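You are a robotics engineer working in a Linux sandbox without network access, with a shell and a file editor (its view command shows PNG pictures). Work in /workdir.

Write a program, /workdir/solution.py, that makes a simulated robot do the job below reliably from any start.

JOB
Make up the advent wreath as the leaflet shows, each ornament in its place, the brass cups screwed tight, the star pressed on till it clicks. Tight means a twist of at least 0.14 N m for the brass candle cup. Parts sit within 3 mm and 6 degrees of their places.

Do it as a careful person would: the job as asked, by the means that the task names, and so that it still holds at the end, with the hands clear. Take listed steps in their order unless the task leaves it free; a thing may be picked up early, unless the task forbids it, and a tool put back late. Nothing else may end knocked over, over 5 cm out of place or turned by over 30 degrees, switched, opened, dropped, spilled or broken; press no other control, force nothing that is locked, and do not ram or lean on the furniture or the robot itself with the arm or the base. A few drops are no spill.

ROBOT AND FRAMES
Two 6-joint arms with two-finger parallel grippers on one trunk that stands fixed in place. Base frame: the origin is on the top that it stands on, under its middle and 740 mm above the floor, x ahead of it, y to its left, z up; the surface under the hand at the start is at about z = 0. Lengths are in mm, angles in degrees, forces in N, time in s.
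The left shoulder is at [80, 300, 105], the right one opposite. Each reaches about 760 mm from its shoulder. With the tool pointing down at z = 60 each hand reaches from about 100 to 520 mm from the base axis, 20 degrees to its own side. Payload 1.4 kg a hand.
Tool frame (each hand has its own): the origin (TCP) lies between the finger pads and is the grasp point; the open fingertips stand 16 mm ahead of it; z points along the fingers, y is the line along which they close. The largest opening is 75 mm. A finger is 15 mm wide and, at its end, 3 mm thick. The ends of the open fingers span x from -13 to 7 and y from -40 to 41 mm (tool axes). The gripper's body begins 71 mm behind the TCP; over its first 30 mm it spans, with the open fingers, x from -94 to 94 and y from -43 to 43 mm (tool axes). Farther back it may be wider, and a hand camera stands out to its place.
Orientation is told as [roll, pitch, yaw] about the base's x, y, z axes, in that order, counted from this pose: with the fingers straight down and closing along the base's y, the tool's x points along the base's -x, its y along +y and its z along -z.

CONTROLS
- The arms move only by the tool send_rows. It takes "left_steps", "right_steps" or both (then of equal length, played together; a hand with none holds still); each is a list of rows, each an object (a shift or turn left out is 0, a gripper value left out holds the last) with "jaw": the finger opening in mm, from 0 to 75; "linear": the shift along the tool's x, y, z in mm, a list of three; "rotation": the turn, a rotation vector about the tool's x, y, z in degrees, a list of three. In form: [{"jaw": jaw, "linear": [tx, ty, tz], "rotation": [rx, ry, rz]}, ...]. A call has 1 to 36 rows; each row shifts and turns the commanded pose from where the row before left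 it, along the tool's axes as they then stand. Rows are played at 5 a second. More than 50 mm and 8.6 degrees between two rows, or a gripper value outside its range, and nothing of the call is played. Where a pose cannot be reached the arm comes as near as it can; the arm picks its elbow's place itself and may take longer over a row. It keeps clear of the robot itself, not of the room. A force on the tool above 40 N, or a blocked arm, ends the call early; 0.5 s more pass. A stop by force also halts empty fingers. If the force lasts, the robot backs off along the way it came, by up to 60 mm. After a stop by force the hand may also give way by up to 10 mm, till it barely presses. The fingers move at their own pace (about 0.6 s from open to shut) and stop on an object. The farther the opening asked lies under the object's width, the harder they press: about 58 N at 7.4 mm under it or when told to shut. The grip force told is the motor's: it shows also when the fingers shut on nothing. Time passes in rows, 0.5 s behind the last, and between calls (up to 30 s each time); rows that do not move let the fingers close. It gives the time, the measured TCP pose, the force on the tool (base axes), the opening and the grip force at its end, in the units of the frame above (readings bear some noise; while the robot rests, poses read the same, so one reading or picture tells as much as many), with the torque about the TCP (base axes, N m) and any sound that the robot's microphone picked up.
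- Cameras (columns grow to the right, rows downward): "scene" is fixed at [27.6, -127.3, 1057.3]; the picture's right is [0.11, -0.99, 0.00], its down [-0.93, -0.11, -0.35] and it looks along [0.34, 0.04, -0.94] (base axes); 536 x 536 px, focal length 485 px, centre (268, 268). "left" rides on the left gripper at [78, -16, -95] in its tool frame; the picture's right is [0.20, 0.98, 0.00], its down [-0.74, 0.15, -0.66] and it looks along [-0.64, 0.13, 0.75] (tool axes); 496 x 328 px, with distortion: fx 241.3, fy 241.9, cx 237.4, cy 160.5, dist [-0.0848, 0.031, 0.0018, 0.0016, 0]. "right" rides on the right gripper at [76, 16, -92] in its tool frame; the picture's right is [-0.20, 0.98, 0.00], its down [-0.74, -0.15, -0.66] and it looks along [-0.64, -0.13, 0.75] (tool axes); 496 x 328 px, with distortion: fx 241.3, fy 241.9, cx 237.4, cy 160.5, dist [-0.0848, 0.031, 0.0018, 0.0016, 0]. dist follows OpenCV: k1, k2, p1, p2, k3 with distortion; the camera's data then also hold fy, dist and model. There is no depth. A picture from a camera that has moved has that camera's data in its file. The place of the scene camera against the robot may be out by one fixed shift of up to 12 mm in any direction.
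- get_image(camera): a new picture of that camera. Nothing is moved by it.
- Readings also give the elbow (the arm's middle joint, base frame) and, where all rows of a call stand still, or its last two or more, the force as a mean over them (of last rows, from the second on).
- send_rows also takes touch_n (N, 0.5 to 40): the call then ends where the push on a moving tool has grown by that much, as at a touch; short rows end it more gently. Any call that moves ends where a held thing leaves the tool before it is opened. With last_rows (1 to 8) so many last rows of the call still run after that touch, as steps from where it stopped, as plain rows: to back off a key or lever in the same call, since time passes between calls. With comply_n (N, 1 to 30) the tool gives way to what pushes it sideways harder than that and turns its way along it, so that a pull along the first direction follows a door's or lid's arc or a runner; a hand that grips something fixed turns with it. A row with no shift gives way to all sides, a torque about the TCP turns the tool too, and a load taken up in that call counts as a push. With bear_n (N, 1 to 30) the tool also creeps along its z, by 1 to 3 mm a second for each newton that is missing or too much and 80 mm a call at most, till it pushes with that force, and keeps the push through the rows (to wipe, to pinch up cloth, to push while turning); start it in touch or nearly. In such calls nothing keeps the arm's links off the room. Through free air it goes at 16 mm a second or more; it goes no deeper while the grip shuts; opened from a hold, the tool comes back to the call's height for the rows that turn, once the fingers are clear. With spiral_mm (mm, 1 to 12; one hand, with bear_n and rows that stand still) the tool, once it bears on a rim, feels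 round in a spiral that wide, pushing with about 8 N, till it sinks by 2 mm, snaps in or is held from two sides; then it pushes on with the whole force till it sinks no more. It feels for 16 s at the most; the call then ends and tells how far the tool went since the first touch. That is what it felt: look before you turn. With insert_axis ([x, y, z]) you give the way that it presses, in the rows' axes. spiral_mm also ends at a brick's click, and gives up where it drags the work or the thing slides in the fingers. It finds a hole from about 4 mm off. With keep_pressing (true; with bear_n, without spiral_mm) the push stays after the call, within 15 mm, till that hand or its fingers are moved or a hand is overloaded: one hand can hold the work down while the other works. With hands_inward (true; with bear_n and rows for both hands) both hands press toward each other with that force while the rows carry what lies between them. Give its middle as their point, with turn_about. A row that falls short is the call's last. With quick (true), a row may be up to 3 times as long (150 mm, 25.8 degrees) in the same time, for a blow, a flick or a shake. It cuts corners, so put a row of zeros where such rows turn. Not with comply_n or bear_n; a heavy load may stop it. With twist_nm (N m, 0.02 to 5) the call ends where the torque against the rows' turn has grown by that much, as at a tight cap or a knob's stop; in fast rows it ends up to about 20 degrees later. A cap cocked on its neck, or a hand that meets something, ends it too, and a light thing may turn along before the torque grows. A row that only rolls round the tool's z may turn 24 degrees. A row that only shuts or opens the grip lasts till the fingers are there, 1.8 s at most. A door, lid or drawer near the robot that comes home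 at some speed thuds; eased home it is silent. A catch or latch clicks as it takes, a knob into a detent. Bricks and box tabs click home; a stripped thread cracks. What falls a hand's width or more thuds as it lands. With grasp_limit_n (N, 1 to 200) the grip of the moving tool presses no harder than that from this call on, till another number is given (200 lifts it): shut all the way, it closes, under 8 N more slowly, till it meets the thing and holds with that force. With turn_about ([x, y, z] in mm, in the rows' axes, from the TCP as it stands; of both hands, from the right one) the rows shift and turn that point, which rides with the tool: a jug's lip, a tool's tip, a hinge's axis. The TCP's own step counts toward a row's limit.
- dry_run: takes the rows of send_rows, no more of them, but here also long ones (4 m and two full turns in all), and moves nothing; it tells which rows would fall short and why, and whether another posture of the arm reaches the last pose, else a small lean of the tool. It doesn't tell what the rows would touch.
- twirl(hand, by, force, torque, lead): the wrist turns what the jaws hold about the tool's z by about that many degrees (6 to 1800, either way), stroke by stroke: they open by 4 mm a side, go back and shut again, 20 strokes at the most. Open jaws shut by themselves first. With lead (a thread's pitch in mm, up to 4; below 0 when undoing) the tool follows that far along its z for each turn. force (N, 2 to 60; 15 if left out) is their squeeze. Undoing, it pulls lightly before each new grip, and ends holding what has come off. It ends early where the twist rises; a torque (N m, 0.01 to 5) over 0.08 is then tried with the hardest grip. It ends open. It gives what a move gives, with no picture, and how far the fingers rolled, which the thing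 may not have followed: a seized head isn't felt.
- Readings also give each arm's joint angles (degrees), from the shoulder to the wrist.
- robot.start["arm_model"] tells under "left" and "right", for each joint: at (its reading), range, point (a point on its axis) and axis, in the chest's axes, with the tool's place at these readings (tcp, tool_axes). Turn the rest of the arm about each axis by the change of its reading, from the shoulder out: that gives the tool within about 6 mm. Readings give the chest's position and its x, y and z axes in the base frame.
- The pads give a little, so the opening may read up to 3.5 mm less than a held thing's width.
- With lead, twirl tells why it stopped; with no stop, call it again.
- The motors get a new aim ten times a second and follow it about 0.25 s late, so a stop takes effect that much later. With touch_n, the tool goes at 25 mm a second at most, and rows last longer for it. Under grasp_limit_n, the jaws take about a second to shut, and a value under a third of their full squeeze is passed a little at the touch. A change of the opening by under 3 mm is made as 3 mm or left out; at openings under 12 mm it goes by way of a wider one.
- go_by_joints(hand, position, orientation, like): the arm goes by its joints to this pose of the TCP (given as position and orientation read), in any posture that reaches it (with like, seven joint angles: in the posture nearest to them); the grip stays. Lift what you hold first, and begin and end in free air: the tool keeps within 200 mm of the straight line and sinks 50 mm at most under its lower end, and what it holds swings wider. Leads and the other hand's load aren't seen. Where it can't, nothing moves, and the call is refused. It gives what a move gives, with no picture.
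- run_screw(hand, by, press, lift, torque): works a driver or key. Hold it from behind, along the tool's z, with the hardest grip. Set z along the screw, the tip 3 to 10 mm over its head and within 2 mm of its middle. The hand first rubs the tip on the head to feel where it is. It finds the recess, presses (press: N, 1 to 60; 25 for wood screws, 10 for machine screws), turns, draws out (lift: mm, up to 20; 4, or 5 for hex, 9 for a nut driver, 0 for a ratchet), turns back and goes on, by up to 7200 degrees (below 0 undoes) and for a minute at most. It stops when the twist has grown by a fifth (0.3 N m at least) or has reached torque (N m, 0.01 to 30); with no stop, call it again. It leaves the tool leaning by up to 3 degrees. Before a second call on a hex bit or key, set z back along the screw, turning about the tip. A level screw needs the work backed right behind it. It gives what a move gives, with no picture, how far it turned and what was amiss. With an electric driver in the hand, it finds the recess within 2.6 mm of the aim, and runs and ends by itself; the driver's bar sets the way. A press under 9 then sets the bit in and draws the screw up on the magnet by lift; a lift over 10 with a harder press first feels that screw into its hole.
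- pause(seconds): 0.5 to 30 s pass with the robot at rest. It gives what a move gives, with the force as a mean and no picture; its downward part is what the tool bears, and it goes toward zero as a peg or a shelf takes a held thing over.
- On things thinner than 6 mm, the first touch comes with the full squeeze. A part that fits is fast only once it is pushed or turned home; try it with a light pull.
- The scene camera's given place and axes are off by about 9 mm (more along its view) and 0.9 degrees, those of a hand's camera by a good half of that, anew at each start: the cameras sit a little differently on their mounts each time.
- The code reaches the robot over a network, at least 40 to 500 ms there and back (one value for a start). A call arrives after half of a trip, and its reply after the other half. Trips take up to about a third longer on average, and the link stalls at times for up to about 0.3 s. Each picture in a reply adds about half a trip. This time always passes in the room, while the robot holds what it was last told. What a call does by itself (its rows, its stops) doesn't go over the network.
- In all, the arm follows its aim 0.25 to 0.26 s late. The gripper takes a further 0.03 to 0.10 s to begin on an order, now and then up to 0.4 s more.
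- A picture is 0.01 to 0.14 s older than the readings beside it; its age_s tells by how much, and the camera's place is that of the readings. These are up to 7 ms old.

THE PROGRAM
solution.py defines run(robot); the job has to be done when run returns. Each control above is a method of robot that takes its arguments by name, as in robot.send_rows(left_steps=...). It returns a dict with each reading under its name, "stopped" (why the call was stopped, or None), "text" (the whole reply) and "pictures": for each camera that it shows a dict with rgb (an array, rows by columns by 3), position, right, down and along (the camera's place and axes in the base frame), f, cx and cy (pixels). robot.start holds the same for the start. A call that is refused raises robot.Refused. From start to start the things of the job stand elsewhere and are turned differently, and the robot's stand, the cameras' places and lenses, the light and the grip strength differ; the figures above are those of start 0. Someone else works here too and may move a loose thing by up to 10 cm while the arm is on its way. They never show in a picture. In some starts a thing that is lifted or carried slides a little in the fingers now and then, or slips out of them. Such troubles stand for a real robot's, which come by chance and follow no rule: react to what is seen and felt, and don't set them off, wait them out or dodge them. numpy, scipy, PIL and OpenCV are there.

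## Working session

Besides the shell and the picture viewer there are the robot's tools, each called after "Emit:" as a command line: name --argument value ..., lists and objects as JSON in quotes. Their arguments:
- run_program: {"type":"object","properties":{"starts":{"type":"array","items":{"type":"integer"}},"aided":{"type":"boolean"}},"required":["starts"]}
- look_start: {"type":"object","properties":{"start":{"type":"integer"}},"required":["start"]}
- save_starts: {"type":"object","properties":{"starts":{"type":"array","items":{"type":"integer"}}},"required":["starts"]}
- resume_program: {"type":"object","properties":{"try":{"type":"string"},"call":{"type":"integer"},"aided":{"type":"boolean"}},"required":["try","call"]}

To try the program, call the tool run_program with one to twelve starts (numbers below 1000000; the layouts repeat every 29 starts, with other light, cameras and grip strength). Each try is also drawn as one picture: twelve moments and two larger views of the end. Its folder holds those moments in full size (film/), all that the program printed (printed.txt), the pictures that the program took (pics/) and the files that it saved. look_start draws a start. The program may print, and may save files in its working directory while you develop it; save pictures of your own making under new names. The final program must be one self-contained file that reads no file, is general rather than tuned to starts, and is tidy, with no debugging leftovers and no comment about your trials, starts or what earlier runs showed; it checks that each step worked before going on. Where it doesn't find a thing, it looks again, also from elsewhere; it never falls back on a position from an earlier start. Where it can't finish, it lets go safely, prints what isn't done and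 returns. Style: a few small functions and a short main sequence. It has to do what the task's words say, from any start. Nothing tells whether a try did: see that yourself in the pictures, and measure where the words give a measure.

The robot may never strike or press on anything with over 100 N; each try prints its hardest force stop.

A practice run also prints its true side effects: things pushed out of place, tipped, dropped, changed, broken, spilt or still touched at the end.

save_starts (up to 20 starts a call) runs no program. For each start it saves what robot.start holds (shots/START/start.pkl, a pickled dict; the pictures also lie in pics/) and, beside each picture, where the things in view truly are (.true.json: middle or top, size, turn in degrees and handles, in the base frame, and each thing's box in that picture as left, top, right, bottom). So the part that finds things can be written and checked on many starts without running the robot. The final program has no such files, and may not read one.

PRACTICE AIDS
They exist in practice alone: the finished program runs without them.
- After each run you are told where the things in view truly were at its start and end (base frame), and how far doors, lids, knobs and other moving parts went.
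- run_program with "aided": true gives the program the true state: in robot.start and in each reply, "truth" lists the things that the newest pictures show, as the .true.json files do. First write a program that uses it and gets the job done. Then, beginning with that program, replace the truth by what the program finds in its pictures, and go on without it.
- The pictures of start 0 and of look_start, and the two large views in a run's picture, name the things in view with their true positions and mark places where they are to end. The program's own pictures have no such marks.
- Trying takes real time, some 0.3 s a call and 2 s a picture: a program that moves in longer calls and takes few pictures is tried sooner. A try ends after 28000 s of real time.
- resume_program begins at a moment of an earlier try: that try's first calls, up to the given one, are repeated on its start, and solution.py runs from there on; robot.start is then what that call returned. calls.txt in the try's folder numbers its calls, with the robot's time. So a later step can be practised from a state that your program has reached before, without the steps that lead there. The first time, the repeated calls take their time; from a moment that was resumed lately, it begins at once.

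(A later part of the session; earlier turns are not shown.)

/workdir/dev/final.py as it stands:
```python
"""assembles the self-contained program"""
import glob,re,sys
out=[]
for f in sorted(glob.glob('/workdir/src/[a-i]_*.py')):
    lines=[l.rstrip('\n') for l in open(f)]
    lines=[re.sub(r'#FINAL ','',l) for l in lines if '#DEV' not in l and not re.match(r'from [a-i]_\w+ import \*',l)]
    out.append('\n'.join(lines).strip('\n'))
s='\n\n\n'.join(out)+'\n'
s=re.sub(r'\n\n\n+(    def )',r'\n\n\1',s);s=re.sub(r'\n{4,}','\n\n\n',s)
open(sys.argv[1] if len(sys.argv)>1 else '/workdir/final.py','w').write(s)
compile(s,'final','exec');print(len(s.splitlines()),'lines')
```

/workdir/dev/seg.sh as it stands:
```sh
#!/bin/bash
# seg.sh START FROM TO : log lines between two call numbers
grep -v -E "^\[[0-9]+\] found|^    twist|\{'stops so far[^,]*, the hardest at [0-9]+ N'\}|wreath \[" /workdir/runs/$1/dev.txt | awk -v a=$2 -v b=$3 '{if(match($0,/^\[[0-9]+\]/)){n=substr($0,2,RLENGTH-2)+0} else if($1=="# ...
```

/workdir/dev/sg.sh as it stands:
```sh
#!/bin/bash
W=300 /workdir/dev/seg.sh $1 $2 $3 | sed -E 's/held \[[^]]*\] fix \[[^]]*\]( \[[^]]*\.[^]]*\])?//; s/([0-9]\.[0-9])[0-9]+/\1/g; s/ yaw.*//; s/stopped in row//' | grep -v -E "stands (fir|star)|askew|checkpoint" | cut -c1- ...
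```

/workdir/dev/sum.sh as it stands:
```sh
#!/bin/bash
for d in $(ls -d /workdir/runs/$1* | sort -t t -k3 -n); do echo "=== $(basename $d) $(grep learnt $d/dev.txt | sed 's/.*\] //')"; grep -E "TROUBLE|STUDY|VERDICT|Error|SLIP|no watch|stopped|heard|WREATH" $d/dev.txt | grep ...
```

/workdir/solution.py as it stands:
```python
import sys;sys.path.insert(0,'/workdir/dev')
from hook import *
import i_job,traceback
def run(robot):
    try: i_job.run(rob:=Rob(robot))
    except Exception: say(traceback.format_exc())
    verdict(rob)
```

Emit:
run_program --starts '[116,119,127,128,129,130,131,132,141,142,143,144]' --aided true

```text
start 116: the program ran to its end; ended at 1984 s after 831 calls; force stops 0; side effects: none; picture: runs/038_start116/film.png
truly, at the start (base frame, mm): wreath base middle [364.0, -28.0, 21.0], turned -90.0 degrees; red advent candle middle [405.0, 335.0, 58.0], turned -90.0 degrees; red advent candle middle [405.0, 285.0, 58.0], turned -90.0 degrees; red advent candle middle [405.0, 235.0, 58.0], turned -90.0 degrees; red advent candle middle [405.0, 185.0, 58.0], turned -90.0 degrees; pink rose pick middle [506.0, -386.0, 24.0], turned -55.0 degrees; gold bauble pick middle [503.0, -450.0, 28.0], turned 175.0 degrees; pine cone pick middle [515.0, -277.0, 31.0], turned 149.0 degrees; blue bauble pick middle [484.0, -187.0, 28.0], turned -8.0 degrees; tall wooden fir middle [405.0, -263.0, 66.0], turned -91.0 degrees; brass candle cup middle [296.0, 325.0, 23.0], turned -169.0 degrees; brass candle cup middle [229.0, 288.0, 15.0], turned 118.0 degrees; brass candle cup middle [375.0, 130.0, 15.0], turned 171.0 degrees; tree star middle [399.0, -375.0, 14.0], turned -23.0 degrees; candle board middle [365.0, 260.0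, 13.0], turned -90.0 degrees; trimmings board middle [365.0, -300.0, 13.0], turned -90.0 degrees
truly, at the end (base frame, mm): wreath base middle [364.0, -28.0, 21.0], turned -90.0 degrees; red advent candle middle [320.0, 24.0, 95.0], turned -136.0 degrees; red advent candle middle [425.0, 25.0, 95.0], turned 161.0 degrees; red advent candle middle [321.0, -81.0, 95.0], turned 153.0 degrees; red advent candle middle [426.0, -80.0, 95.0], turned 142.0 degrees; pink rose pick middle [301.0, -28.0, 41.0], turned 81.0 degrees; gold bauble pick middle [374.0, -102.0, 44.0], turned -102.0 degrees; pine cone pick middle [447.0, -28.0, 47.0], turned -123.0 degrees; blue bauble pick middle [373.0, 47.0, 44.0], turned -94.0 degrees; tall wooden fir middle [373.0, -28.0, 73.0], turned -144.0 degrees; brass candle cup middle [321.0, -81.0, 49.0], turned 160.0 degrees; brass candle cup middle [321.0, 24.0, 49.0], turned -41.0 degrees; brass candle cup middle [425.0, 25.0, 49.0], turned 140.0 degrees; brass candle cup middle [426.0, -80.0, 49.0], turned 135.0 degrees; tree star middle [373.0, -28.0, 140.0], turned 90.0 degrees; trimmings board middle [365.0, -300.0, 13.0], turned -90.0 degrees
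The wreath is made up.

start 119: the program ran to its end; ended at 2003 s after 869 calls; force stops 0; side effects: none; picture: runs/038_start119/film.png
truly, at the start (base frame, mm): wreath base middle [360.0, -49.0, 21.0], turned -96.0 degrees; red advent candle middle [405.0, 285.0, 58.0], turned -90.0 degrees; red advent candle middle [405.0, 235.0, 58.0], turned -90.0 degrees; red advent candle middle [405.0, 185.0, 58.0], turned -90.0 degrees; red advent candle middle [405.0, 135.0, 58.0], turned -90.0 degrees; pink rose pick middle [320.0, -372.0, 33.0], turned -91.0 degrees; gold bauble pick middle [323.0, -271.0, 36.0], turned -91.0 degrees; pine cone pick middle [320.0, -421.0, 39.0], turned -91.0 degrees; blue bauble pick middle [397.0, -536.0, 28.0], turned 60.0 degrees; tall wooden fir middle [519.0, -423.0, 57.0], turned -8.0 degrees; brass candle cup middle [296.0, 303.0, 23.0], turned -157.0 degrees; brass candle cup middle [230.0, 181.0, 15.0], turned 4.0 degrees; brass candle cup middle [301.0, 223.0, 23.0], turned 86.0 degrees; brass candle cup middle [516.0, 306.0, 15.0], turned 111.0 degrees; tree star middle [491.0, -259.0, 6.0], turned 108.0 degrees; trimmings board middle [362.0, -347.0, 13.0], turned -91.0 degrees
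truly, at the end (base frame, mm): wreath base middle [360.0, -49.0, 21.0], turned -96.0 degrees; red advent candle middle [311.0, -96.0, 95.0], turned -85.0 degrees; red advent candle middle [426.0, -4.0, 95.0], turned -66.0 degrees; red advent candle middle [322.0, 8.0, 95.0], turned -115.0 degrees; red advent candle middle [415.0, -108.0, 95.0], turned -104.0 degrees; pink rose pick middle [296.0, -40.0, 41.0], turned 109.0 degrees; gold bauble pick middle [361.0, -123.0, 44.0], turned 122.0 degrees; pine cone pick middle [442.0, -58.0, 47.0], turned 70.0 degrees; blue bauble pick middle [377.0, 24.0, 44.0], turned 40.0 degrees; tall wooden fir middle [369.0, -50.0, 73.0], turned 39.0 degrees; brass candle cup middle [427.0, -3.0, 49.0], turned 123.0 degrees; brass candle cup middle [415.0, -107.0, 49.0], turned -41.0 degrees; brass candle cup middle [311.0, -96.0, 49.0], turned 84.0 degrees; brass candle cup middle [322.0, 8.0, 49.0], turned 93.0 degrees; tree star middle [369.0, -50.0, 140.0], turned 84.0 degrees; trimmings board middle [362.0, -347.0, 13.0], turned -91.0 degrees
The wreath is made up.

start 127: the program ran to its end; ended at 1744 s after 822 calls; force stops 0; side effects: none; picture: runs/038_start127/film.png
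truly, at the start (base frame, mm): wreath base middle [335.0, 50.0, 21.0], turned -86.0 degrees; red advent candle middle [405.0, 385.0, 58.0], turned -90.0 degrees; red advent candle middle [405.0, 335.0, 58.0], turned -90.0 degrees; red advent candle middle [405.0, 285.0, 58.0], turned -90.0 degrees; red advent candle middle [405.0, 235.0, 58.0], turned -90.0 degrees; pink rose pick middle [471.0, -214.0, 24.0], turned -127.0 degrees; gold bauble pick middle [465.0, -356.0, 28.0], turned 43.0 degrees; pine cone pick middle [461.0, -424.0, 31.0], turned 46.0 degrees; blue bauble pick middle [339.0, -333.0, 36.0], turned -3.0 degrees; tall wooden fir middle [392.0, -206.0, 65.0], turned -89.0 degrees; brass candle cup middle [246.0, 459.0, 15.0], turned 117.0 degrees; brass candle cup middle [235.0, 272.0, 15.0], turned -23.0 degrees; brass candle cup middle [325.0, 285.0, 23.0], turned -90.0 degrees; brass candle cup middle [325.0, 235.0, 23.0], turned -90.0 degrees; tree star middle [355.0, -398.0, 6.0], turned -87.0 degrees; candle board middle [365.0, 310.0, 13.0], turned -90.0 degrees
truly, at the end (base frame, mm): wreath base middle [335.0, 50.0, 21.0], turned -86.0 degrees; red advent candle middle [400.0, 2.0, 95.0], turned -60.0 degrees; red advent candle middle [296.0, -5.0, 95.0], turned -65.0 degrees; red advent candle middle [393.0, 106.0, 95.0], turned -43.0 degrees; red advent candle middle [288.0, 98.0, 95.0], turned -107.0 degrees; pink rose pick middle [270.0, 43.0, 41.0], turned -53.0 degrees; gold bauble pick middle [349.0, -24.0, 44.0], turned 110.0 degrees; pine cone pick middle [418.0, 56.0, 47.0], turned 145.0 degrees; blue bauble pick middle [339.0, 124.0, 44.0], turned 34.0 degrees; tall wooden fir middle [344.0, 50.0, 73.0], turned 12.0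 degrees; brass candle cup middle [400.0, 2.0, 49.0], turned 80.0 degrees; brass candle cup middle [296.0, -6.0, 49.0], turned -113.0 degrees; brass candle cup middle [288.0, 99.0, 49.0], turned -38.0 degrees; brass candle cup middle [392.0, 106.0, 49.0], turned -32.0 degrees; tree star middle [344.0, 50.0, 140.0], turned -85.0 degrees; trimmings board middle [353.0, -246.0, 13.0], turned -89.0 degrees
The wreath is made up.

start 128: the program ran to its end; ended at 1879 s after 819 calls; force stops 0; side effects: none; picture: runs/038_start128/film.png
truly, at the start (base frame, mm): wreath base middle [335.0, -72.0, 21.0], turned -90.0 degrees; red advent candle middle [405.0, 285.0, 58.0], turned -90.0 degrees; red advent candle middle [405.0, 235.0, 58.0], turned -90.0 degrees; red advent candle middle [405.0, 185.0, 58.0], turned -90.0 degrees; red advent candle middle [405.0, 135.0, 58.0], turned -90.0 degrees; pink rose pick middle [315.0, -503.0, 24.0], turned 136.0 degrees; gold bauble pick middle [496.0, -312.0, 28.0], turned -56.0 degrees; pine cone pick middle [385.0, -454.0, 39.0], turned -30.0 degrees; blue bauble pick middle [325.0, -325.0, 36.0], turned -90.0 degrees; tall wooden fir middle [405.0, -309.0, 65.0], turned -84.0 degrees; brass candle cup middle [220.0, 340.0, 15.0], turned -82.0 degrees; brass candle cup middle [320.0, 210.0, 23.0], turned -19.0 degrees; brass candle cup middle [204.0, 207.0, 15.0], turned -118.0 degrees; brass candle cup middle [350.0, 319.0, 23.0], turned -154.0 degrees; tree star middle [513.0, -484.0, 6.0], turned -61.0 degrees; trimmings board middle [365.0, -350.0, 13.0], turned -90.0 degrees
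truly, at the end (base frame, mm): wreath base middle [334.0, -72.0, 21.0], turned -90.0 degrees; red advent candle middle [292.0, -124.0, 95.0], turned -73.0 degrees; red advent candle middle [396.0, -19.0, 95.0], turned -41.0 degrees; red advent candle middle [291.0, -20.0, 95.0], turned -129.0 degrees; red advent candle middle [396.0, -124.0, 95.0], turned -112.0 degrees; pink rose pick middle [268.0, -72.0, 41.0], turned -148.0 degrees; gold bauble pick middle [344.0, -146.0, 44.0], turned 71.0 degrees; pine cone pick middle [417.0, -72.0, 47.0], turned 100.0 degrees; blue bauble pick middle [344.0, 2.0, 44.0], turned -133.0 degrees; tall wooden fir middle [344.0, -71.0, 73.0], turned -119.0 degrees; brass candle cup middle [291.0, -20.0, 49.0], turned -102.0 degrees; brass candle cup middle [396.0, -19.0, 49.0], turned 15.0 degrees; brass candle cup middle [397.0, -124.0, 49.0], turned -160.0 degrees; brass candle cup middle [292.0, -124.0, 49.0], turned 180.0 degrees; tree star middle [344.0, -71.0, 140.0], turned 90.0 degrees; trimmings board middle [365.0, -350.0, 13.0], turned -90.0 degrees
The wreath is made up.

start 129: the program ran to its end; ended at 2031 s after 990 calls; force stops 0; side effects: none; picture: runs/038_start129/film.png
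truly, at the start (base frame, mm): wreath base middle [349.0, 53.0, 21.0], turned -87.0 degrees; red advent candle middle [405.0, 385.0, 58.0], turned -90.0 degrees; red advent candle middle [405.0, 335.0, 58.0], turned -90.0 degrees; red advent candle middle [405.0, 285.0, 58.0], turned -90.0 degrees; red advent candle middle [405.0, 235.0, 58.0], turned -90.0 degrees; pink rose pick middle [324.0, -276.0, 33.0], turned -90.0 degrees; gold bauble pick middle [489.0, -223.0, 28.0], turned -71.0 degrees; pine cone pick middle [338.0, -388.0, 31.0], turned -36.0 degrees; blue bauble pick middle [407.0, -345.0, 36.0], turned 11.0 degrees; tall wooden fir middle [512.0, -300.0, 57.0], turned -51.0 degrees; brass candle cup middle [231.0, 346.0, 15.0], turned 99.0 degrees; brass candle cup middle [315.0, 309.0, 23.0], turned 94.0 degrees; brass candle cup middle [216.0, 431.0, 15.0], turned -97.0 degrees; brass candle cup middle [519.0, 375.0, 15.0], turned 48.0 degrees; tree star middle [473.0, -139.0, 6.0], turned -81.0 degrees; candle board middle [365.0, 310.0, 13.0], turned -90.0 degrees
truly, at the end (base frame, mm): wreath base middle [349.0, 54.0, 21.0], turned -88.0 degrees; red advent candle middle [413.0, 4.0, 95.0], turned -60.0 degrees; red advent candle middle [308.0, 0.0, 95.0], turned -69.0 degrees; red advent candle middle [408.0, 109.0, 95.0], turned -50.0 degrees; red advent candle middle [304.0, 104.0, 95.0], turned -109.0 degrees; gold bauble pick middle [361.0, -20.0, 44.0], turned 44.0 degrees; pine cone pick middle [432.0, 57.0, 47.0], turned 116.0 degrees; blue bauble pick middle [355.0, 128.0, 44.0], turned -5.0 degrees; tall wooden fir middle [358.0, 54.0, 73.0], turned 39.0 degrees; brass candle cup middle [308.0, -1.0, 49.0], turned 94.0 degrees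; brass candle cup middle [408.0, 108.0, 49.0], turned 137.0 degrees; brass candle cup middle [413.0, 4.0, 49.0], turned -137.0 degrees; brass candle cup middle [304.0, 104.0, 49.0], turned -40.0 degrees; tree star middle [358.0, 54.0, 140.0], turned -88.0 degrees; candle board middle [365.0, 310.0, 13.0], turned -90.0 degrees; trimmings board middle [365.0, -250.0, 13.0], turned -90.0 degrees
The wreath is made up.

start 130: the program ran to its end; ended at 2120 s after 878 calls; force stops 0; side effects: none; picture: runs/038_start130/film.png
truly, at the start (base frame, mm): wreath base middle [327.0, 108.0, 21.0], turned -90.0 degrees; red advent candle middle [406.0, 441.0, 58.0], turned -88.0 degrees; red advent candle middle [407.0, 391.0, 58.0], turned -88.0 degrees; red advent candle middle [409.0, 342.0, 58.0], turned -88.0 degrees; red advent candle middle [410.0, 292.0, 58.0], turned -88.0 degrees; pink rose pick middle [485.0, -302.0, 24.0], turned -127.0 degrees; gold bauble pick middle [489.0, -222.0, 28.0], turned 135.0 degrees; pine cone pick middle [381.0, -322.0, 39.0], turned -120.0 degrees; tall wooden fir middle [467.0, -77.0, 57.0], turned 178.0 degrees; brass candle cup middle [294.0, 484.0, 19.0], turned 154.0 degrees; brass candle cup middle [202.0, 337.0, 15.0], turned -117.0 degrees; brass candle cup middle [228.0, 461.0, 15.0], turned -174.0 degrees; brass candle cup middle [507.0, 434.0, 15.0], turned 177.0 degrees; tree star middle [481.0, -151.0, 6.0], turned -149.0 degrees; trimmings board middle [356.0, -221.0, 13.0], turned -90.0 degrees; candle board middle [368.0, 365.0, 13.0], turned -88.0 degrees
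truly, at the end (base frame, mm): wreath base middle [326.0, 109.0, 21.0], turned -90.0 degrees; red advent candle middle [284.0, 161.0, 95.0], turned -145.0 degrees; red advent candle middle [388.0, 161.0, 95.0], turned 152.0 degrees; red advent candle middle [283.0, 56.0, 95.0], turned 149.0 degrees; red advent candle middle [388.0, 56.0, 95.0], turned 175.0 degrees; pink rose pick middle [262.0, 106.0, 41.0], turned -45.0 degrees; gold bauble pick middle [335.0, 34.0, 44.0], turned -166.0 degrees; pine cone pick middle [410.0, 109.0, 47.0], turned -64.0 degrees; blue bauble pick middle [336.0, 182.0, 44.0], turned -66.0 degrees; tall wooden fir middle [336.0, 108.0, 73.0], turned 114.0 degrees; brass candle cup middle [284.0, 161.0, 49.0], turned 60.0 degrees; brass candle cup middle [284.0, 56.0, 49.0], turned -155.0 degrees; brass candle cup middle [388.0, 56.0, 49.0], turned 139.0 degrees; brass candle cup middle [388.0, 161.0, 49.0], turned 80.0 degrees; tree star middle [336.0, 108.0, 140.0], turned 90.0 degrees; candle board middle [368.0, 365.0, 13.0], turned -88.0 degrees
The wreath is made up.

start 131: the program ran to its end; ended at 1733 s after 830 calls; force stops 0; side effects: none; picture: runs/038_start131/film.png
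truly, at the start (base frame, mm): wreath base middle [362.0, 22.0, 21.0], turned -89.0 degrees; red advent candle middle [405.0, 385.0, 58.0], turned -90.0 degrees; red advent candle middle [405.0, 335.0, 58.0], turned -90.0 degrees; red advent candle middle [405.0, 285.0, 58.0], turned -90.0 degrees; red advent candle middle [405.0, 235.0, 58.0], turned -90.0 degrees; pink rose pick middle [324.0, -276.0, 33.0], turned -90.0 degrees; pine cone pick middle [325.0, -325.0, 39.0], turned -90.0 degrees; blue bauble pick middle [489.0, -244.0, 28.0], turned -92.0 degrees; tall wooden fir middle [499.0, -347.0, 57.0], turned -130.0 degrees; brass candle cup middle [325.0, 385.0, 23.0], turned -90.0 degrees; brass candle cup middle [230.0, 393.0, 15.0], turned -119.0 degrees; brass candle cup middle [300.0, 281.0, 23.0], turned -15.0 degrees; brass candle cup middle [502.0, 460.0, 15.0], turned -148.0 degrees; tree star middle [455.0, -153.0, 11.0], turned 113.0 degrees; trimmings board middle [365.0, -250.0, 13.0], turned -90.0 degrees; candle board middle [365.0, 310.0, 13.0], turned -90.0 degrees
truly, at the end (base frame, mm): wreath base middle [362.0, 22.0, 21.0], turned -89.0 degrees; red advent candle middle [318.0, 73.0, 95.0], turned -140.0 degrees; red advent candle middle [423.0, 76.0, 95.0], turned 175.0 degrees; red advent candle middle [320.0, -31.0, 95.0], turned 143.0 degrees; red advent candle middle [424.0, -29.0, 95.0], turned 162.0 degrees; pink rose pick middle [296.0, 20.0, 41.0], turned -100.0 degrees; gold bauble pick middle [372.0, -52.0, 44.0], turned -94.0 degrees; pine cone pick middle [446.0, 24.0, 47.0], turned -77.0 degrees; blue bauble pick middle [370.0, 96.0, 44.0], turned -142.0 degrees; tall wooden fir middle [371.0, 22.0, 73.0], turned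 -107.0 degrees; brass candle cup middle [320.0, -31.0, 49.0], turned 142.0 degrees; brass candle cup middle [423.0, 75.0, 49.0], turned 125.0 degrees; brass candle cup middle [318.0, 73.0, 49.0], turned 7.0 degrees; brass candle cup middle [425.0, -29.0, 49.0], turned 173.0 degrees; tree star middle [371.0, 22.0, 140.0], turned 91.0 degrees; candle board middle [365.0, 310.0, 13.0], turned -90.0 degrees
The wreath is made up.

start 132: the program ran to its end; ended at 3008 s after 1180 calls; force stops 0; side effects: none; picture: runs/038_start132/film.png
truly, at the start (base frame, mm): wreath base middle [330.0, 30.0, 21.0], turned -88.0 degrees; red advent candle middle [405.0, 385.0, 58.0], turned -90.0 degrees; red advent candle middle [405.0, 335.0, 58.0], turned -90.0 degrees; red advent candle middle [405.0, 285.0, 58.0], turned -90.0 degrees; red advent candle middle [405.0, 235.0, 58.0], turned -90.0 degrees; pink rose pick middle [324.0, -276.0, 33.0], turned -90.0 degrees; gold bauble pick middle [523.0, -263.0, 28.0], turned 107.0 degrees; pine cone pick middle [470.0, -366.0, 31.0], turned 131.0 degrees; blue bauble pick middle [485.0, -144.0, 28.0], turned 137.0 degrees; tall wooden fir middle [405.0, -210.0, 65.0], turned -90.0 degrees; brass candle cup middle [321.0, 450.0, 15.0], turned -50.0 degrees; brass candle cup middle [218.0, 337.0, 15.0], turned -57.0 degrees; brass candle cup middle [281.0, 290.0, 23.0], turned 175.0 degrees; brass candle cup middle [509.0, 316.0, 15.0], turned 38.0 degrees; tree star middle [408.0, -354.0, 12.0], turned 157.0 degrees; trimmings board middle [365.0, -250.0, 13.0], turned -90.0 degrees
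truly, at the end (base frame, mm): wreath base middle [330.0, 30.0, 21.0], turned -88.0 degrees; red advent candle middle [393.0, -20.0, 95.0], turned -67.0 degrees; red advent candle middle [289.0, -24.0, 95.0], turned -96.0 degrees; red advent candle middle [389.0, 85.0, 95.0], turned -75.0 degrees; red advent candle middle [284.0, 81.0, 95.0], turned -104.0 degrees; pink rose pick middle [267.0, 28.0, 41.0], turned 78.0 degrees; gold bauble pick middle [342.0, -43.0, 44.0], turned -106.0 degrees; pine cone pick middle [413.0, 34.0, 47.0], turned -74.0 degrees; blue bauble pick middle [336.0, 105.0, 44.0], turned 62.0 degrees; tall wooden fir middle [339.0, 30.0, 73.0], turned -81.0 degrees; brass candle cup middle [285.0, 81.0, 49.0], turned 97.0 degrees; brass candle cup middle [289.0, -24.0, 49.0], turned -63.0 degrees; brass candle cup middle [394.0, -19.0, 49.0], turned -168.0 degrees; brass candle cup middle [389.0, 85.0, 49.0], turned -78.0 degrees; tree star middle [339.0, 30.0, 140.0], turned 93.0 degrees; trimmings board middle [365.0, -250.0, 13.0], turned -90.0 degrees
The wreath is made up.

start 141: the program ran to its end; ended at 1974 s after 1003 calls; force stops 0; side effects: none; picture: runs/038_start141/film.png
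truly, at the start (base frame, mm): wreath base middle [314.0, 93.0, 21.0], turned -93.0 degrees; red advent candle middle [355.0, 435.0, 58.0], turned -90.0 degrees; red advent candle middle [355.0, 385.0, 58.0], turned -90.0 degrees; red advent candle middle [355.0, 335.0, 58.0], turned -90.0 degrees; red advent candle middle [355.0, 285.0, 58.0], turned -90.0 degrees; pink rose pick middle [274.0, -226.0, 33.0], turned -90.0 degrees; gold bauble pick middle [434.0, -95.0, 28.0], turned 69.0 degrees; pine cone pick middle [331.0, -350.0, 31.0], turned -154.0 degrees; blue bauble pick middle [338.0, -283.0, 36.0], turned -121.0 degrees; tall wooden fir middle [444.0, -316.0, 57.0], turned -156.0 degrees; brass candle cup middle [217.0, 406.0, 18.0], turned -114.0 degrees; brass candle cup middle [218.0, 337.0, 19.0], turned 86.0 degrees; brass candle cup middle [448.0, 404.0, 15.0], turned 11.0 degrees; tree star middle [457.0, -205.0, 6.0], turned 128.0 degrees; candle board middle [315.0, 360.0, 13.0], turned -90.0 degrees; trimmings board middle [315.0, -200.0, 13.0], turned -90.0 degrees
truly, at the end (base frame, mm): wreath base middle [314.0, 93.0, 21.0], turned -93.0 degrees; red advent candle middle [274.0, 148.0, 95.0], turned -138.0 degrees; red advent candle middle [378.0, 142.0, 95.0], turned 165.0 degrees; red advent candle middle [268.0, 44.0, 95.0], turned 144.0 degrees; red advent candle middle [372.0, 38.0, 95.0], turned 157.0 degrees; pink rose pick middle [248.0, 96.0, 41.0], turned -95.0 degrees; gold bauble pick middle [319.0, 19.0, 44.0], turned 101.0 degrees; pine cone pick middle [398.0, 88.0, 47.0], turned -95.0 degrees; blue bauble pick middle [327.0, 166.0, 44.0], turned 178.0 degrees; tall wooden fir middle [323.0, 92.0, 73.0], turned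 -103.0 degrees; brass candle cup middle [274.0, 148.0, 49.0], turned -67.0 degrees; brass candle cup middle [373.0, 37.0, 49.0], turned 87.0 degrees; brass candle cup middle [379.0, 142.0, 49.0], turned 77.0 degrees; brass candle cup middle [268.0, 44.0, 49.0], turned -111.0 degrees; tree star middle [323.0, 92.0, 140.0], turned 87.0 degrees; candle board middle [315.0, 360.0, 13.0], turned -90.0 degrees
The wreath is made up.

start 142: the program ran to its end; ended at 2170 s after 876 calls; force stops 0; side effects: none; picture: runs/038_start142/film.png
truly, at the start (base frame, mm): wreath base middle [363.0, 52.0, 21.0], turned -89.0 degrees; red advent candle middle [405.0, 385.0, 58.0], turned -90.0 degrees; red advent candle middle [405.0, 335.0, 58.0], turned -90.0 degrees; red advent candle middle [405.0, 285.0, 58.0], turned -90.0 degrees; red advent candle middle [405.0, 235.0, 58.0], turned -90.0 degrees; pink rose pick middle [324.0, -276.0, 33.0], turned -90.0 degrees; gold bauble pick middle [477.0, -223.0, 28.0], turned -119.0 degrees; pine cone pick middle [403.0, -356.0, 39.0], turned -127.0 degrees; blue bauble pick middle [491.0, -131.0, 28.0], turned -47.0 degrees; tall wooden fir middle [518.0, -335.0, 57.0], turned -75.0 degrees; brass candle cup middle [257.0, 325.0, 15.0], turned 0.0 degrees; brass candle cup middle [325.0, 451.0, 15.0], turned 120.0 degrees; brass candle cup middle [325.0, 285.0, 23.0], turned -90.0 degrees; brass candle cup middle [423.0, 463.0, 15.0], turned -76.0 degrees; tree star middle [405.0, -290.0, 26.0], turned -90.0 degrees; candle board middle [365.0, 310.0, 13.0], turned -90.0 degrees
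truly, at the end (base frame, mm): wreath base middle [363.0, 52.0, 21.0], turned -89.0 degrees; red advent candle middle [319.0, 103.0, 95.0], turned -149.0 degrees; red advent candle middle [423.0, 106.0, 95.0], turned 173.0 degrees; red advent candle middle [321.0, -2.0, 95.0], turned 149.0 degrees; red advent candle middle [426.0, 1.0, 95.0], turned -154.0 degrees; pink rose pick middle [297.0, 49.0, 41.0], turned -105.0 degrees; gold bauble pick middle [374.0, -22.0, 44.0], turned -79.0 degrees; pine cone pick middle [447.0, 53.0, 47.0], turned -55.0 degrees; blue bauble pick middle [371.0, 126.0, 44.0], turned -100.0 degrees; tall wooden fir middle [372.0, 52.0, 73.0], turned -135.0 degrees; brass candle cup middle [322.0, -2.0, 49.0], turned -84.0 degrees; brass candle cup middle [426.0, 1.0, 49.0], turned 45.0 degrees; brass candle cup middle [319.0, 103.0, 49.0], turned -39.0 degrees; brass candle cup middle [424.0, 106.0, 49.0], turned -125.0 degrees; tree star middle [372.0, 52.0, 140.0], turned -89.0 degrees; trimmings board middle [365.0, -250.0, 13.0], turned -90.0 degrees
The wreath is made up.

start 143: the program ran to its end; ended at 2070 s after 887 calls; force stops 0; side effects: none; picture: runs/038_start143/film.png
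truly, at the start (base frame, mm): wreath base middle [261.0, 87.0, 21.0], turned -88.0 degrees; red advent candle middle [305.0, 435.0, 58.0], turned -90.0 degrees; red advent candle middle [305.0, 385.0, 58.0], turned -90.0 degrees; red advent candle middle [305.0, 335.0, 58.0], turned -90.0 degrees; red advent candle middle [305.0, 285.0, 58.0], turned -90.0 degrees; pink rose pick middle [224.0, -226.0, 33.0], turned -90.0 degrees; gold bauble pick middle [225.0, -125.0, 36.0], turned -90.0 degrees; pine cone pick middle [275.0, -353.0, 31.0], turned 118.0 degrees; blue bauble pick middle [357.0, -230.0, 28.0], turned -45.0 degrees; tall wooden fir middle [383.0, -300.0, 57.0], turned -149.0 degrees; brass candle cup middle [156.0, 507.0, 15.0], turned -43.0 degrees; brass candle cup middle [376.0, 269.0, 15.0], turned 133.0 degrees; tree star middle [412.0, -184.0, 6.0], turned -88.0 degrees; candle board middle [265.0, 360.0, 13.0], turned -90.0 degrees; trimmings board middle [265.0, -200.0, 13.0], turned -90.0 degrees; advent wreath leaflet middle [533.0, 80.0, 133.0], turned -90.0 degrees
truly, at the end (base frame, mm): wreath base middle [261.0, 87.0, 21.0], turned -87.0 degrees; red advent candle middle [215.0, 137.0, 95.0], turned -156.0 degrees; red advent candle middle [320.0, 142.0, 95.0], turned 170.0 degrees; red advent candle middle [220.0, 32.0, 95.0], turned 139.0 degrees; red advent candle middle [324.0, 37.0, 95.0], turned 165.0 degrees; pink rose pick middle [195.0, 82.0, 41.0], turned -82.0 degrees; gold bauble pick middle [273.0, 13.0, 44.0], turned -86.0 degrees; pine cone pick middle [344.0, 90.0, 47.0], turned -176.0 degrees; blue bauble pick middle [266.0, 161.0, 44.0], turned -141.0 degrees; tall wooden fir middle [270.0, 87.0, 73.0],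 turned 166.0 degrees; brass candle cup middle [220.0, 33.0, 49.0], turned -164.0 degrees; brass candle cup middle [216.0, 137.0, 49.0], turned 98.0 degrees; brass candle cup middle [325.0, 37.0, 49.0], turned 122.0 degrees; brass candle cup middle [320.0, 142.0, 49.0], turned 88.0 degrees; tree star middle [270.0, 87.0, 140.0], turned 93.0 degrees; candle board middle [265.0, 360.0, 13.0], turned -90.0 degrees
The wreath is made up.

start 144: the program ran to its end; ended at 1988 s after 981 calls; force stops 0; side effects: none; picture: runs/038_start144/film.png
truly, at the start (base frame, mm): wreath base middle [291.0, 12.0, 21.0], turned -90.0 degrees; red advent candle middle [390.0, 333.0, 58.0], turned -93.0 degrees; red advent candle middle [388.0, 283.0, 58.0], turned -93.0 degrees; red advent candle middle [386.0, 233.0, 58.0], turned -93.0 degrees; red advent candle middle [384.0, 183.0, 58.0], turned -93.0 degrees; pink rose pick middle [396.0, -447.0, 24.0], turned -155.0 degrees; gold bauble pick middle [440.0, -203.0, 28.0], turned 40.0 degrees; pine cone pick middle [478.0, -399.0, 31.0], turned -161.0 degrees; blue bauble pick middle [464.0, -286.0, 28.0], turned -17.0 degrees; tall wooden fir middle [355.0, -251.0, 65.0], turned -90.0 degrees; brass candle cup middle [210.0, 271.0, 15.0], turned -153.0 degrees; brass candle cup middle [328.0, 475.0, 15.0], turned -12.0 degrees; brass candle cup middle [210.0, 341.0, 15.0], turned -15.0 degrees; brass candle cup middle [304.0, 187.0, 23.0], turned -93.0 degrees; tree star middle [264.0, -415.0, 8.0], turned 75.0 degrees; candle board middle [347.0, 260.0, 13.0], turned -93.0 degrees
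truly, at the end (base frame, mm): wreath base middle [291.0, 12.0, 21.0], turned -90.0 degrees; red advent candle middle [353.0, -40.0, 95.0], turned -58.0 degrees; red advent candle middle [248.0, -41.0, 95.0], turned -73.0 degrees; red advent candle middle [352.0, 65.0, 95.0], turned -54.0 degrees; red advent candle middle [247.0, 64.0, 95.0], turned -108.0 degrees; pink rose pick middle [227.0, 10.0, 41.0], turned -16.0 degrees; gold bauble pick middle [301.0, -62.0, 44.0], turned 82.0 degrees; pine cone pick middle [374.0, 13.0, 47.0], turned -46.0 degrees; blue bauble pick middle [300.0, 86.0, 44.0], turned 42.0 degrees; tall wooden fir middle [300.0, 12.0, 73.0], turned -35.0 degrees; brass candle cup middle [248.0, 64.0, 49.0], turned 141.0 degrees; brass candle cup middle [353.0, -40.0, 49.0], turned -83.0 degrees; brass candle cup middle [352.0, 65.0, 49.0], turned -104.0 degrees; brass candle cup middle [248.0, -41.0, 49.0], turned -73.0 degrees; tree star middle [300.0, 12.0, 140.0], turned 90.0 degrees; trimmings board middle [315.0, -291.0, 13.0], turned -90.0 degrees
The wreath is made up.
```

```bash
cd /workdir; W=150 dev/sum.sh 038 | grep -v "no watch"
```

```text
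=== 038_start116 0.54 20
[75] STUDY [('gold', array([ 502., -450.,   41.]), 0)]
VERDICT OK clock 1983.7 cpu 144
=== 038_start119 0.55 20
[616] STUDY [('cone', array([ 307., -422.,   45.]), 0)]
VERDICT OK clock 2003.1 cpu 153
=== 038_start127 0.63 20
VERDICT OK clock 1743.9 cpu 137
=== 038_start128 0.54 20
VERDICT OK clock 1878.9 cpu 148
=== 038_start129 0.56 20
[76]  [('cup', 7)] the cup is not where it was
   # 516 right w 0.0 {'stopped': 'stopped in row 5 (right hand): the held thing left the tool; the commanded pose is now the measur
[516]  [('fir', 8)] the right arm did not arrive: stopped in row 5 (right hand): the held thing left the tool; the commanded pose is now the measured 
[569] STUDY [('fir', array([ 597., -329.,   20.]), 103)]
[616]   SLIP (-4, 15) 0.5 0.72
VERDICT ['rose4 off 3 z 17.0 tilt 0 yaw -11.0'] clock 2031.2 cpu 226
=== 038_start130 0.63 20
[173]  [('cup', 5)] the cup is not where it was
VERDICT ['rose4 off 3 z 17.0 tilt 0 yaw 45.0'] clock 2120.3 cpu 164
=== 038_start131 0.64 20
VERDICT OK clock 1732.6 cpu 144
=== 038_start132 0.63 20
[76]  [('cup', 7)] the cup is not where it was
[606]  [('star', 8)] no star is to be found
[660]  [('star', 8)] the star is not where it was
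   # 721 right w 0.0 {'stopped': 'stopped in row 4 (right hand): the held thing left the tool; the commanded pose is now the measur
[721]  [('star', 8)] the right arm did not arrive: stopped in row 4 (right hand): the held thing left the tool; the commanded pose is now the measured
[760] STUDY [('candle', array([416., 227.,  59.]), 0)]
[787]  [('star', 8)] the fingers closed to 0.0 mm instead of 33
VERDICT OK clock 3007.6 cpu 330
=== 038_start141 0.53 20
[561]  [('star', 8)] the star is not where it was
VERDICT OK clock 1973.9 cpu 210
=== 038_start142 0.55 20
VERDICT OK clock 2169.6 cpu 149
=== 038_start143 0.59 20
VERDICT OK clock 2069.7 cpu 154
=== 038_start144 0.69 20
   # 511 right w 0.0 {'stopped': 'stopped in row 12 (right hand): the held thing left the tool; the commanded pose is now the measu
[511]  [('star', 8)] the right arm did not arrive: stopped in row 12 (right hand): the held thing left the tool; the commanded pose is now the measure
VERDICT OK clock 1988.4 cpu 227
```

```bash
cd /workdir && python dev/final.py /workdir/solution.py && python dev/lint.py solution.py; wc -l solution.py; diff /tmp/solution_036.py solution.py | head -200
```

```text
2150 lines
unused top []
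unused methods []
unread attrs set()
long []
words ['        print("The wreath is made up.")', '        print(f"Stopped: {trouble}. Not done:", ", ".join(f"{kind} in seat {seat}" for kind, seat in undone(site)))']
longest functions [(38, 'calibrate'), (36, 'screw'), (29, 'route'), (28, 'measure'), (26, 'colour_masks'), (24, 'find_marks')]
2150 solution.py
587a588
>         self.studied = False   # whether it has had views of its own from several sides
1156,1157c1157,1159
< def table_cells(site, step):
<     x, y = np.mgrid[-320:240:step, -530:540:step].reshape(2, -1)
---
> def table_cells(site, step, farther=0):
>     """Points just above the table on both sides of the wreath, but not behind the leaflet."""
>     x, y = np.mgrid[-320:240 + farther:step, -530 - farther:540 + farther:step].reshape(2, -1)
1159c1161,1162
<     return cells[cells[:, 0] > 40]
---
>     free = clearance(np.c_[cells, 0 * x][:, None], np.array(site.room())) > 0
>     return cells[free & (cells[:, 0] > 40) & ((x < 220) | (abs(y) > 170))]
1350a1354,1369
> def study(site, arm, doubtful, views):
>     """Finds parts anew, with more views from several sides: one view can take a standing part for a lying one."""
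>     points, others = np.array([part.core for part in doubtful]), [part for part in site.parts if part not in doubtful]
>     views += survey_views(site, arm, points, 3)
>     site.parts = others.copy()
>     take_stock(site, arm, views, np.vstack([points - 40, points + 40]))
>     for part in site.parts:
>         part.studied |= part not in others
> 
> 
> def parallax(views, point):
>     """The widest angle between two of the views that show a point best."""
>     sights = [view.pose[0] - point for view in best_views(views, point)]
>     return max((angle(a, b) for a, b in itertools.combinations(sights, 2)), default=0)
> 
> 
1352c1371
<     """Finds all parts that are not on the wreath. While some are missing, it looks again from elsewhere."""
---
>     """Finds all parts that are not on the wreath. While some are missing, it looks again from elsewhere and farther out."""
1355,1361c1374,1382
<     cells, views = table_cells(site, 35), {arm: [] for arm in site.arms}
<     for inner, nearest in ((120, 110), (-60, 0), (-60, 0)):
<         for arm in site.arms:
<             own = cells[((cells - site.middle)[:, 1] * arm.sign > inner) & (cells[:, 0] > nearest)]
<             if site.missing():
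<                 views[arm] += survey_views(site, arm, own, 7)
<                 take_stock(site, arm, views[arm], own)
---
>     views = {arm: [] for arm in site.arms}
>     for (inner, nearest, farther), arm in itertools.product(((120, 110, 0), (-60, 0, 70), (-60, 0, 140)), site.arms):
>         if site.missing():
>             cells, known = table_cells(site, 35, farther), site.parts.copy()
>             cells = cells[((cells - site.middle)[:, 1] * arm.sign > inner) & (cells[:, 0] > nearest)]
>             views[arm] += survey_views(site, arm, cells, 7)
>             take_stock(site, arm, views[arm], cells)
>             if doubtful := [part for part in site.parts if part not in known and parallax(views[arm], part.core) < 20]:
>                 study(site, arm, doubtful, views[arm])
1676a1698,1700
>     rests_otherwise = abs(seen.tilt - part.tilt) > 25 or abs(seen.core - part.core)[2] > 7
>     if rests_otherwise and part.studied:
>         seen = fitted
1678a1703,1705
>     if rests_otherwise and not part.studied:
>         study(site, arm, [part], [view])
>         return False
1690c1717
<         if ease(site, arm, part, grip, tool, grip.opening) < min(spare, 4) - 3:
---
>         if part not in site.parts or ease(site, arm, part, grip, tool, grip.opening) < min(spare, 4) - 3:
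1736c1763
<     part.pose = at_rest(part.at(pose)).pose
---
>     part.pose, part.studied = at_rest(part.at(pose)).pose, False
1850c1877,1878
<     return norm(away[:2]) < 4 and away[2] < 2.8 and part.tilt < 7 and shows_well(site, views, part)
---
>     deepest = -8 if part.kind == "cup" else -4
>     return norm(away[:2]) < 4 and deepest < away[2] < 2.8 and part.tilt < 7 and shows_well(site, views, part)
```

```bash
cd /workdir && C=150 dev/sg.sh 038_start132 540 860 | head -120
```

```text
[568] stroke 1446 [ 0.2 -0.4 -1.7] 0.3 [-2.9, 3.2, -1.0] True | err [0. 1. 4.] tilt 0 foot 34.0
[572] stands cup 3 [-0.5 -0.7 -2.3] tilt 0.5 fix 0.6 like 0.9 | err [-0. -0. 2.] tilt 0 foot 34.0
[573] take fir right [ 410.3 -218.2 8.2] 0 grip 0 spare 20 lean 24
[575] seen [-1.1 0.2 1.3] 0 0.8 0.8 | err [-5. -1. 2.] tilt 0 foot 8.0
[578] at [-0.8 -0.0 -0.2] [0.5, 0.7, 2.6]
[581] held [-1.4 -2.6 1.3] 2.0 True 0.8 19.7 | err [-3. -3. -0.] tilt 2 foot 43.0
[583] insert fir 8 right [50. 19. 76. 60. 2. 9.] watched True
[585] obs [-3.6 -0.0 38.2] tilt 1.1  [180, 201] like 0.8 | err [-1. -1. -0.] tilt 1 foot 55.0
[589] obs [-1.6 -2.1 19. ] tilt 1.0  [222, 199] like 0.8 | err [-0. -0. -1.] tilt 0 foot 37.0
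[593] obs [ 0.1 -0.3 19.7] tilt 0.2  [214, 196] like 0.8 | err [-1. 0. -1.] tilt 1 foot 37.0
[593] dip
[596] obs [-0.6 -1. 11.4] tilt 0.2  [230, 201] like 0.8 | err [ 0. -1. -1.] tilt 0 foot 29.0
[600] obs [-0.7 -0.5 -1.1] tilt 0.4  [237, 204] like 0.8 | err [ 0. -0. -1.] tilt 1 foot 16.0
[606] TROUBLE [('star', 8)] no star is to be found
[658] take star right [ 404.7 -379.7 11.5] 89 grip 1 spare 9 lean 60
[660] seen [-0.4 0.3 0.7] 89 0.0 0.0 | err [-6. -2. 1.] tilt 90 foot 5.0
[660] TROUBLE [('star', 8)] the star is not where it was
[671] arrived left [-1.1 1.3 -4.2]
[713] take star right [ 424.1 -365.6 9.0] 89 grip 1 spare 10 lean -48
[715] seen [ 0.2 -1.9 5.2] 78 0.7 0.6 | err [-11. -7. 3.] tilt 90 foot 5.0
[717] seen [0.5 1.2 0.9] 75 0.7 0.6 | err [-10. -5. 4.] tilt 90 foot 5.0
[719] at [-0.2 -0.2 2.8] [0.2, 1.0, 4.7]
 # 721 right f [2.0, -0.6, 0.9] w 0.0 {'stopped': ' 4 (right hand): the held thing left the tool; the commanded pose is now the measur
[721] TROUBLE [('star', 8)] the right arm did not arrive:  4 (right hand): the held thing left the tool; the commanded pose is now the measured one
[734] arrived left [ 1.6 -2.1 4.8]
[757] arrived left [-4.3 -1.1 -2.4 ]
[760] STUDY [('candle', array([416., 227., 59.]), 0)]
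[782] take star right [ 417.0 -384.2 12.9] 89 grip 1 spare 6 lean 78
[784] seen [ 1.6 1. -2.6] 94 0.9 1.0 | err [-4. -2. -1.] tilt 90 foot 5.0
[786] at [ 1.7 -0.7 9.2] [3.5, 3.4, 7.5]
[787] TROUBLE [('star', 8)] the fingers closed to 0.0 mm instead of 33
[822] arrived left [-1.1 -0.8 -5.5]
[841] take star right [ 427.3 -406.4 8.4] 96 grip 3 spare 8 lean 120
[843] seen [-1.1 -2.5 3.4] 98 0.9 1.0 | err [-8. -4. 4.] tilt 97 foot -3.0
[845] at [-0.9 -1.2 1.7] [0.4, 1.0, 3.8]
[848] held [-0.5 0.4 -0.2] 2.7 True 0.9 32.3 | err [-8. -4. 4.] tilt 96 foot 24.0
[849] put down star [148.0 -64.3 8.3 ] 97
[850] held [ 0.1 -0.2 -0.1] 3.7 True 0.7 32.3 | err [-4. 2. 2.] tilt 98 foot 22.0
[855] take star right [148.0 -64.3 8.3 ] 97 grip 1 spare 11 lean 78
[857] seen [ 3.7 0.3 -1.8] 96 0.9 1.0 | err [-2. 4. -2.] tilt 97 foot -3.0
[859] at [ 0.0 -1.7 5.0] [-0.9, -0.2, 4.2]
```

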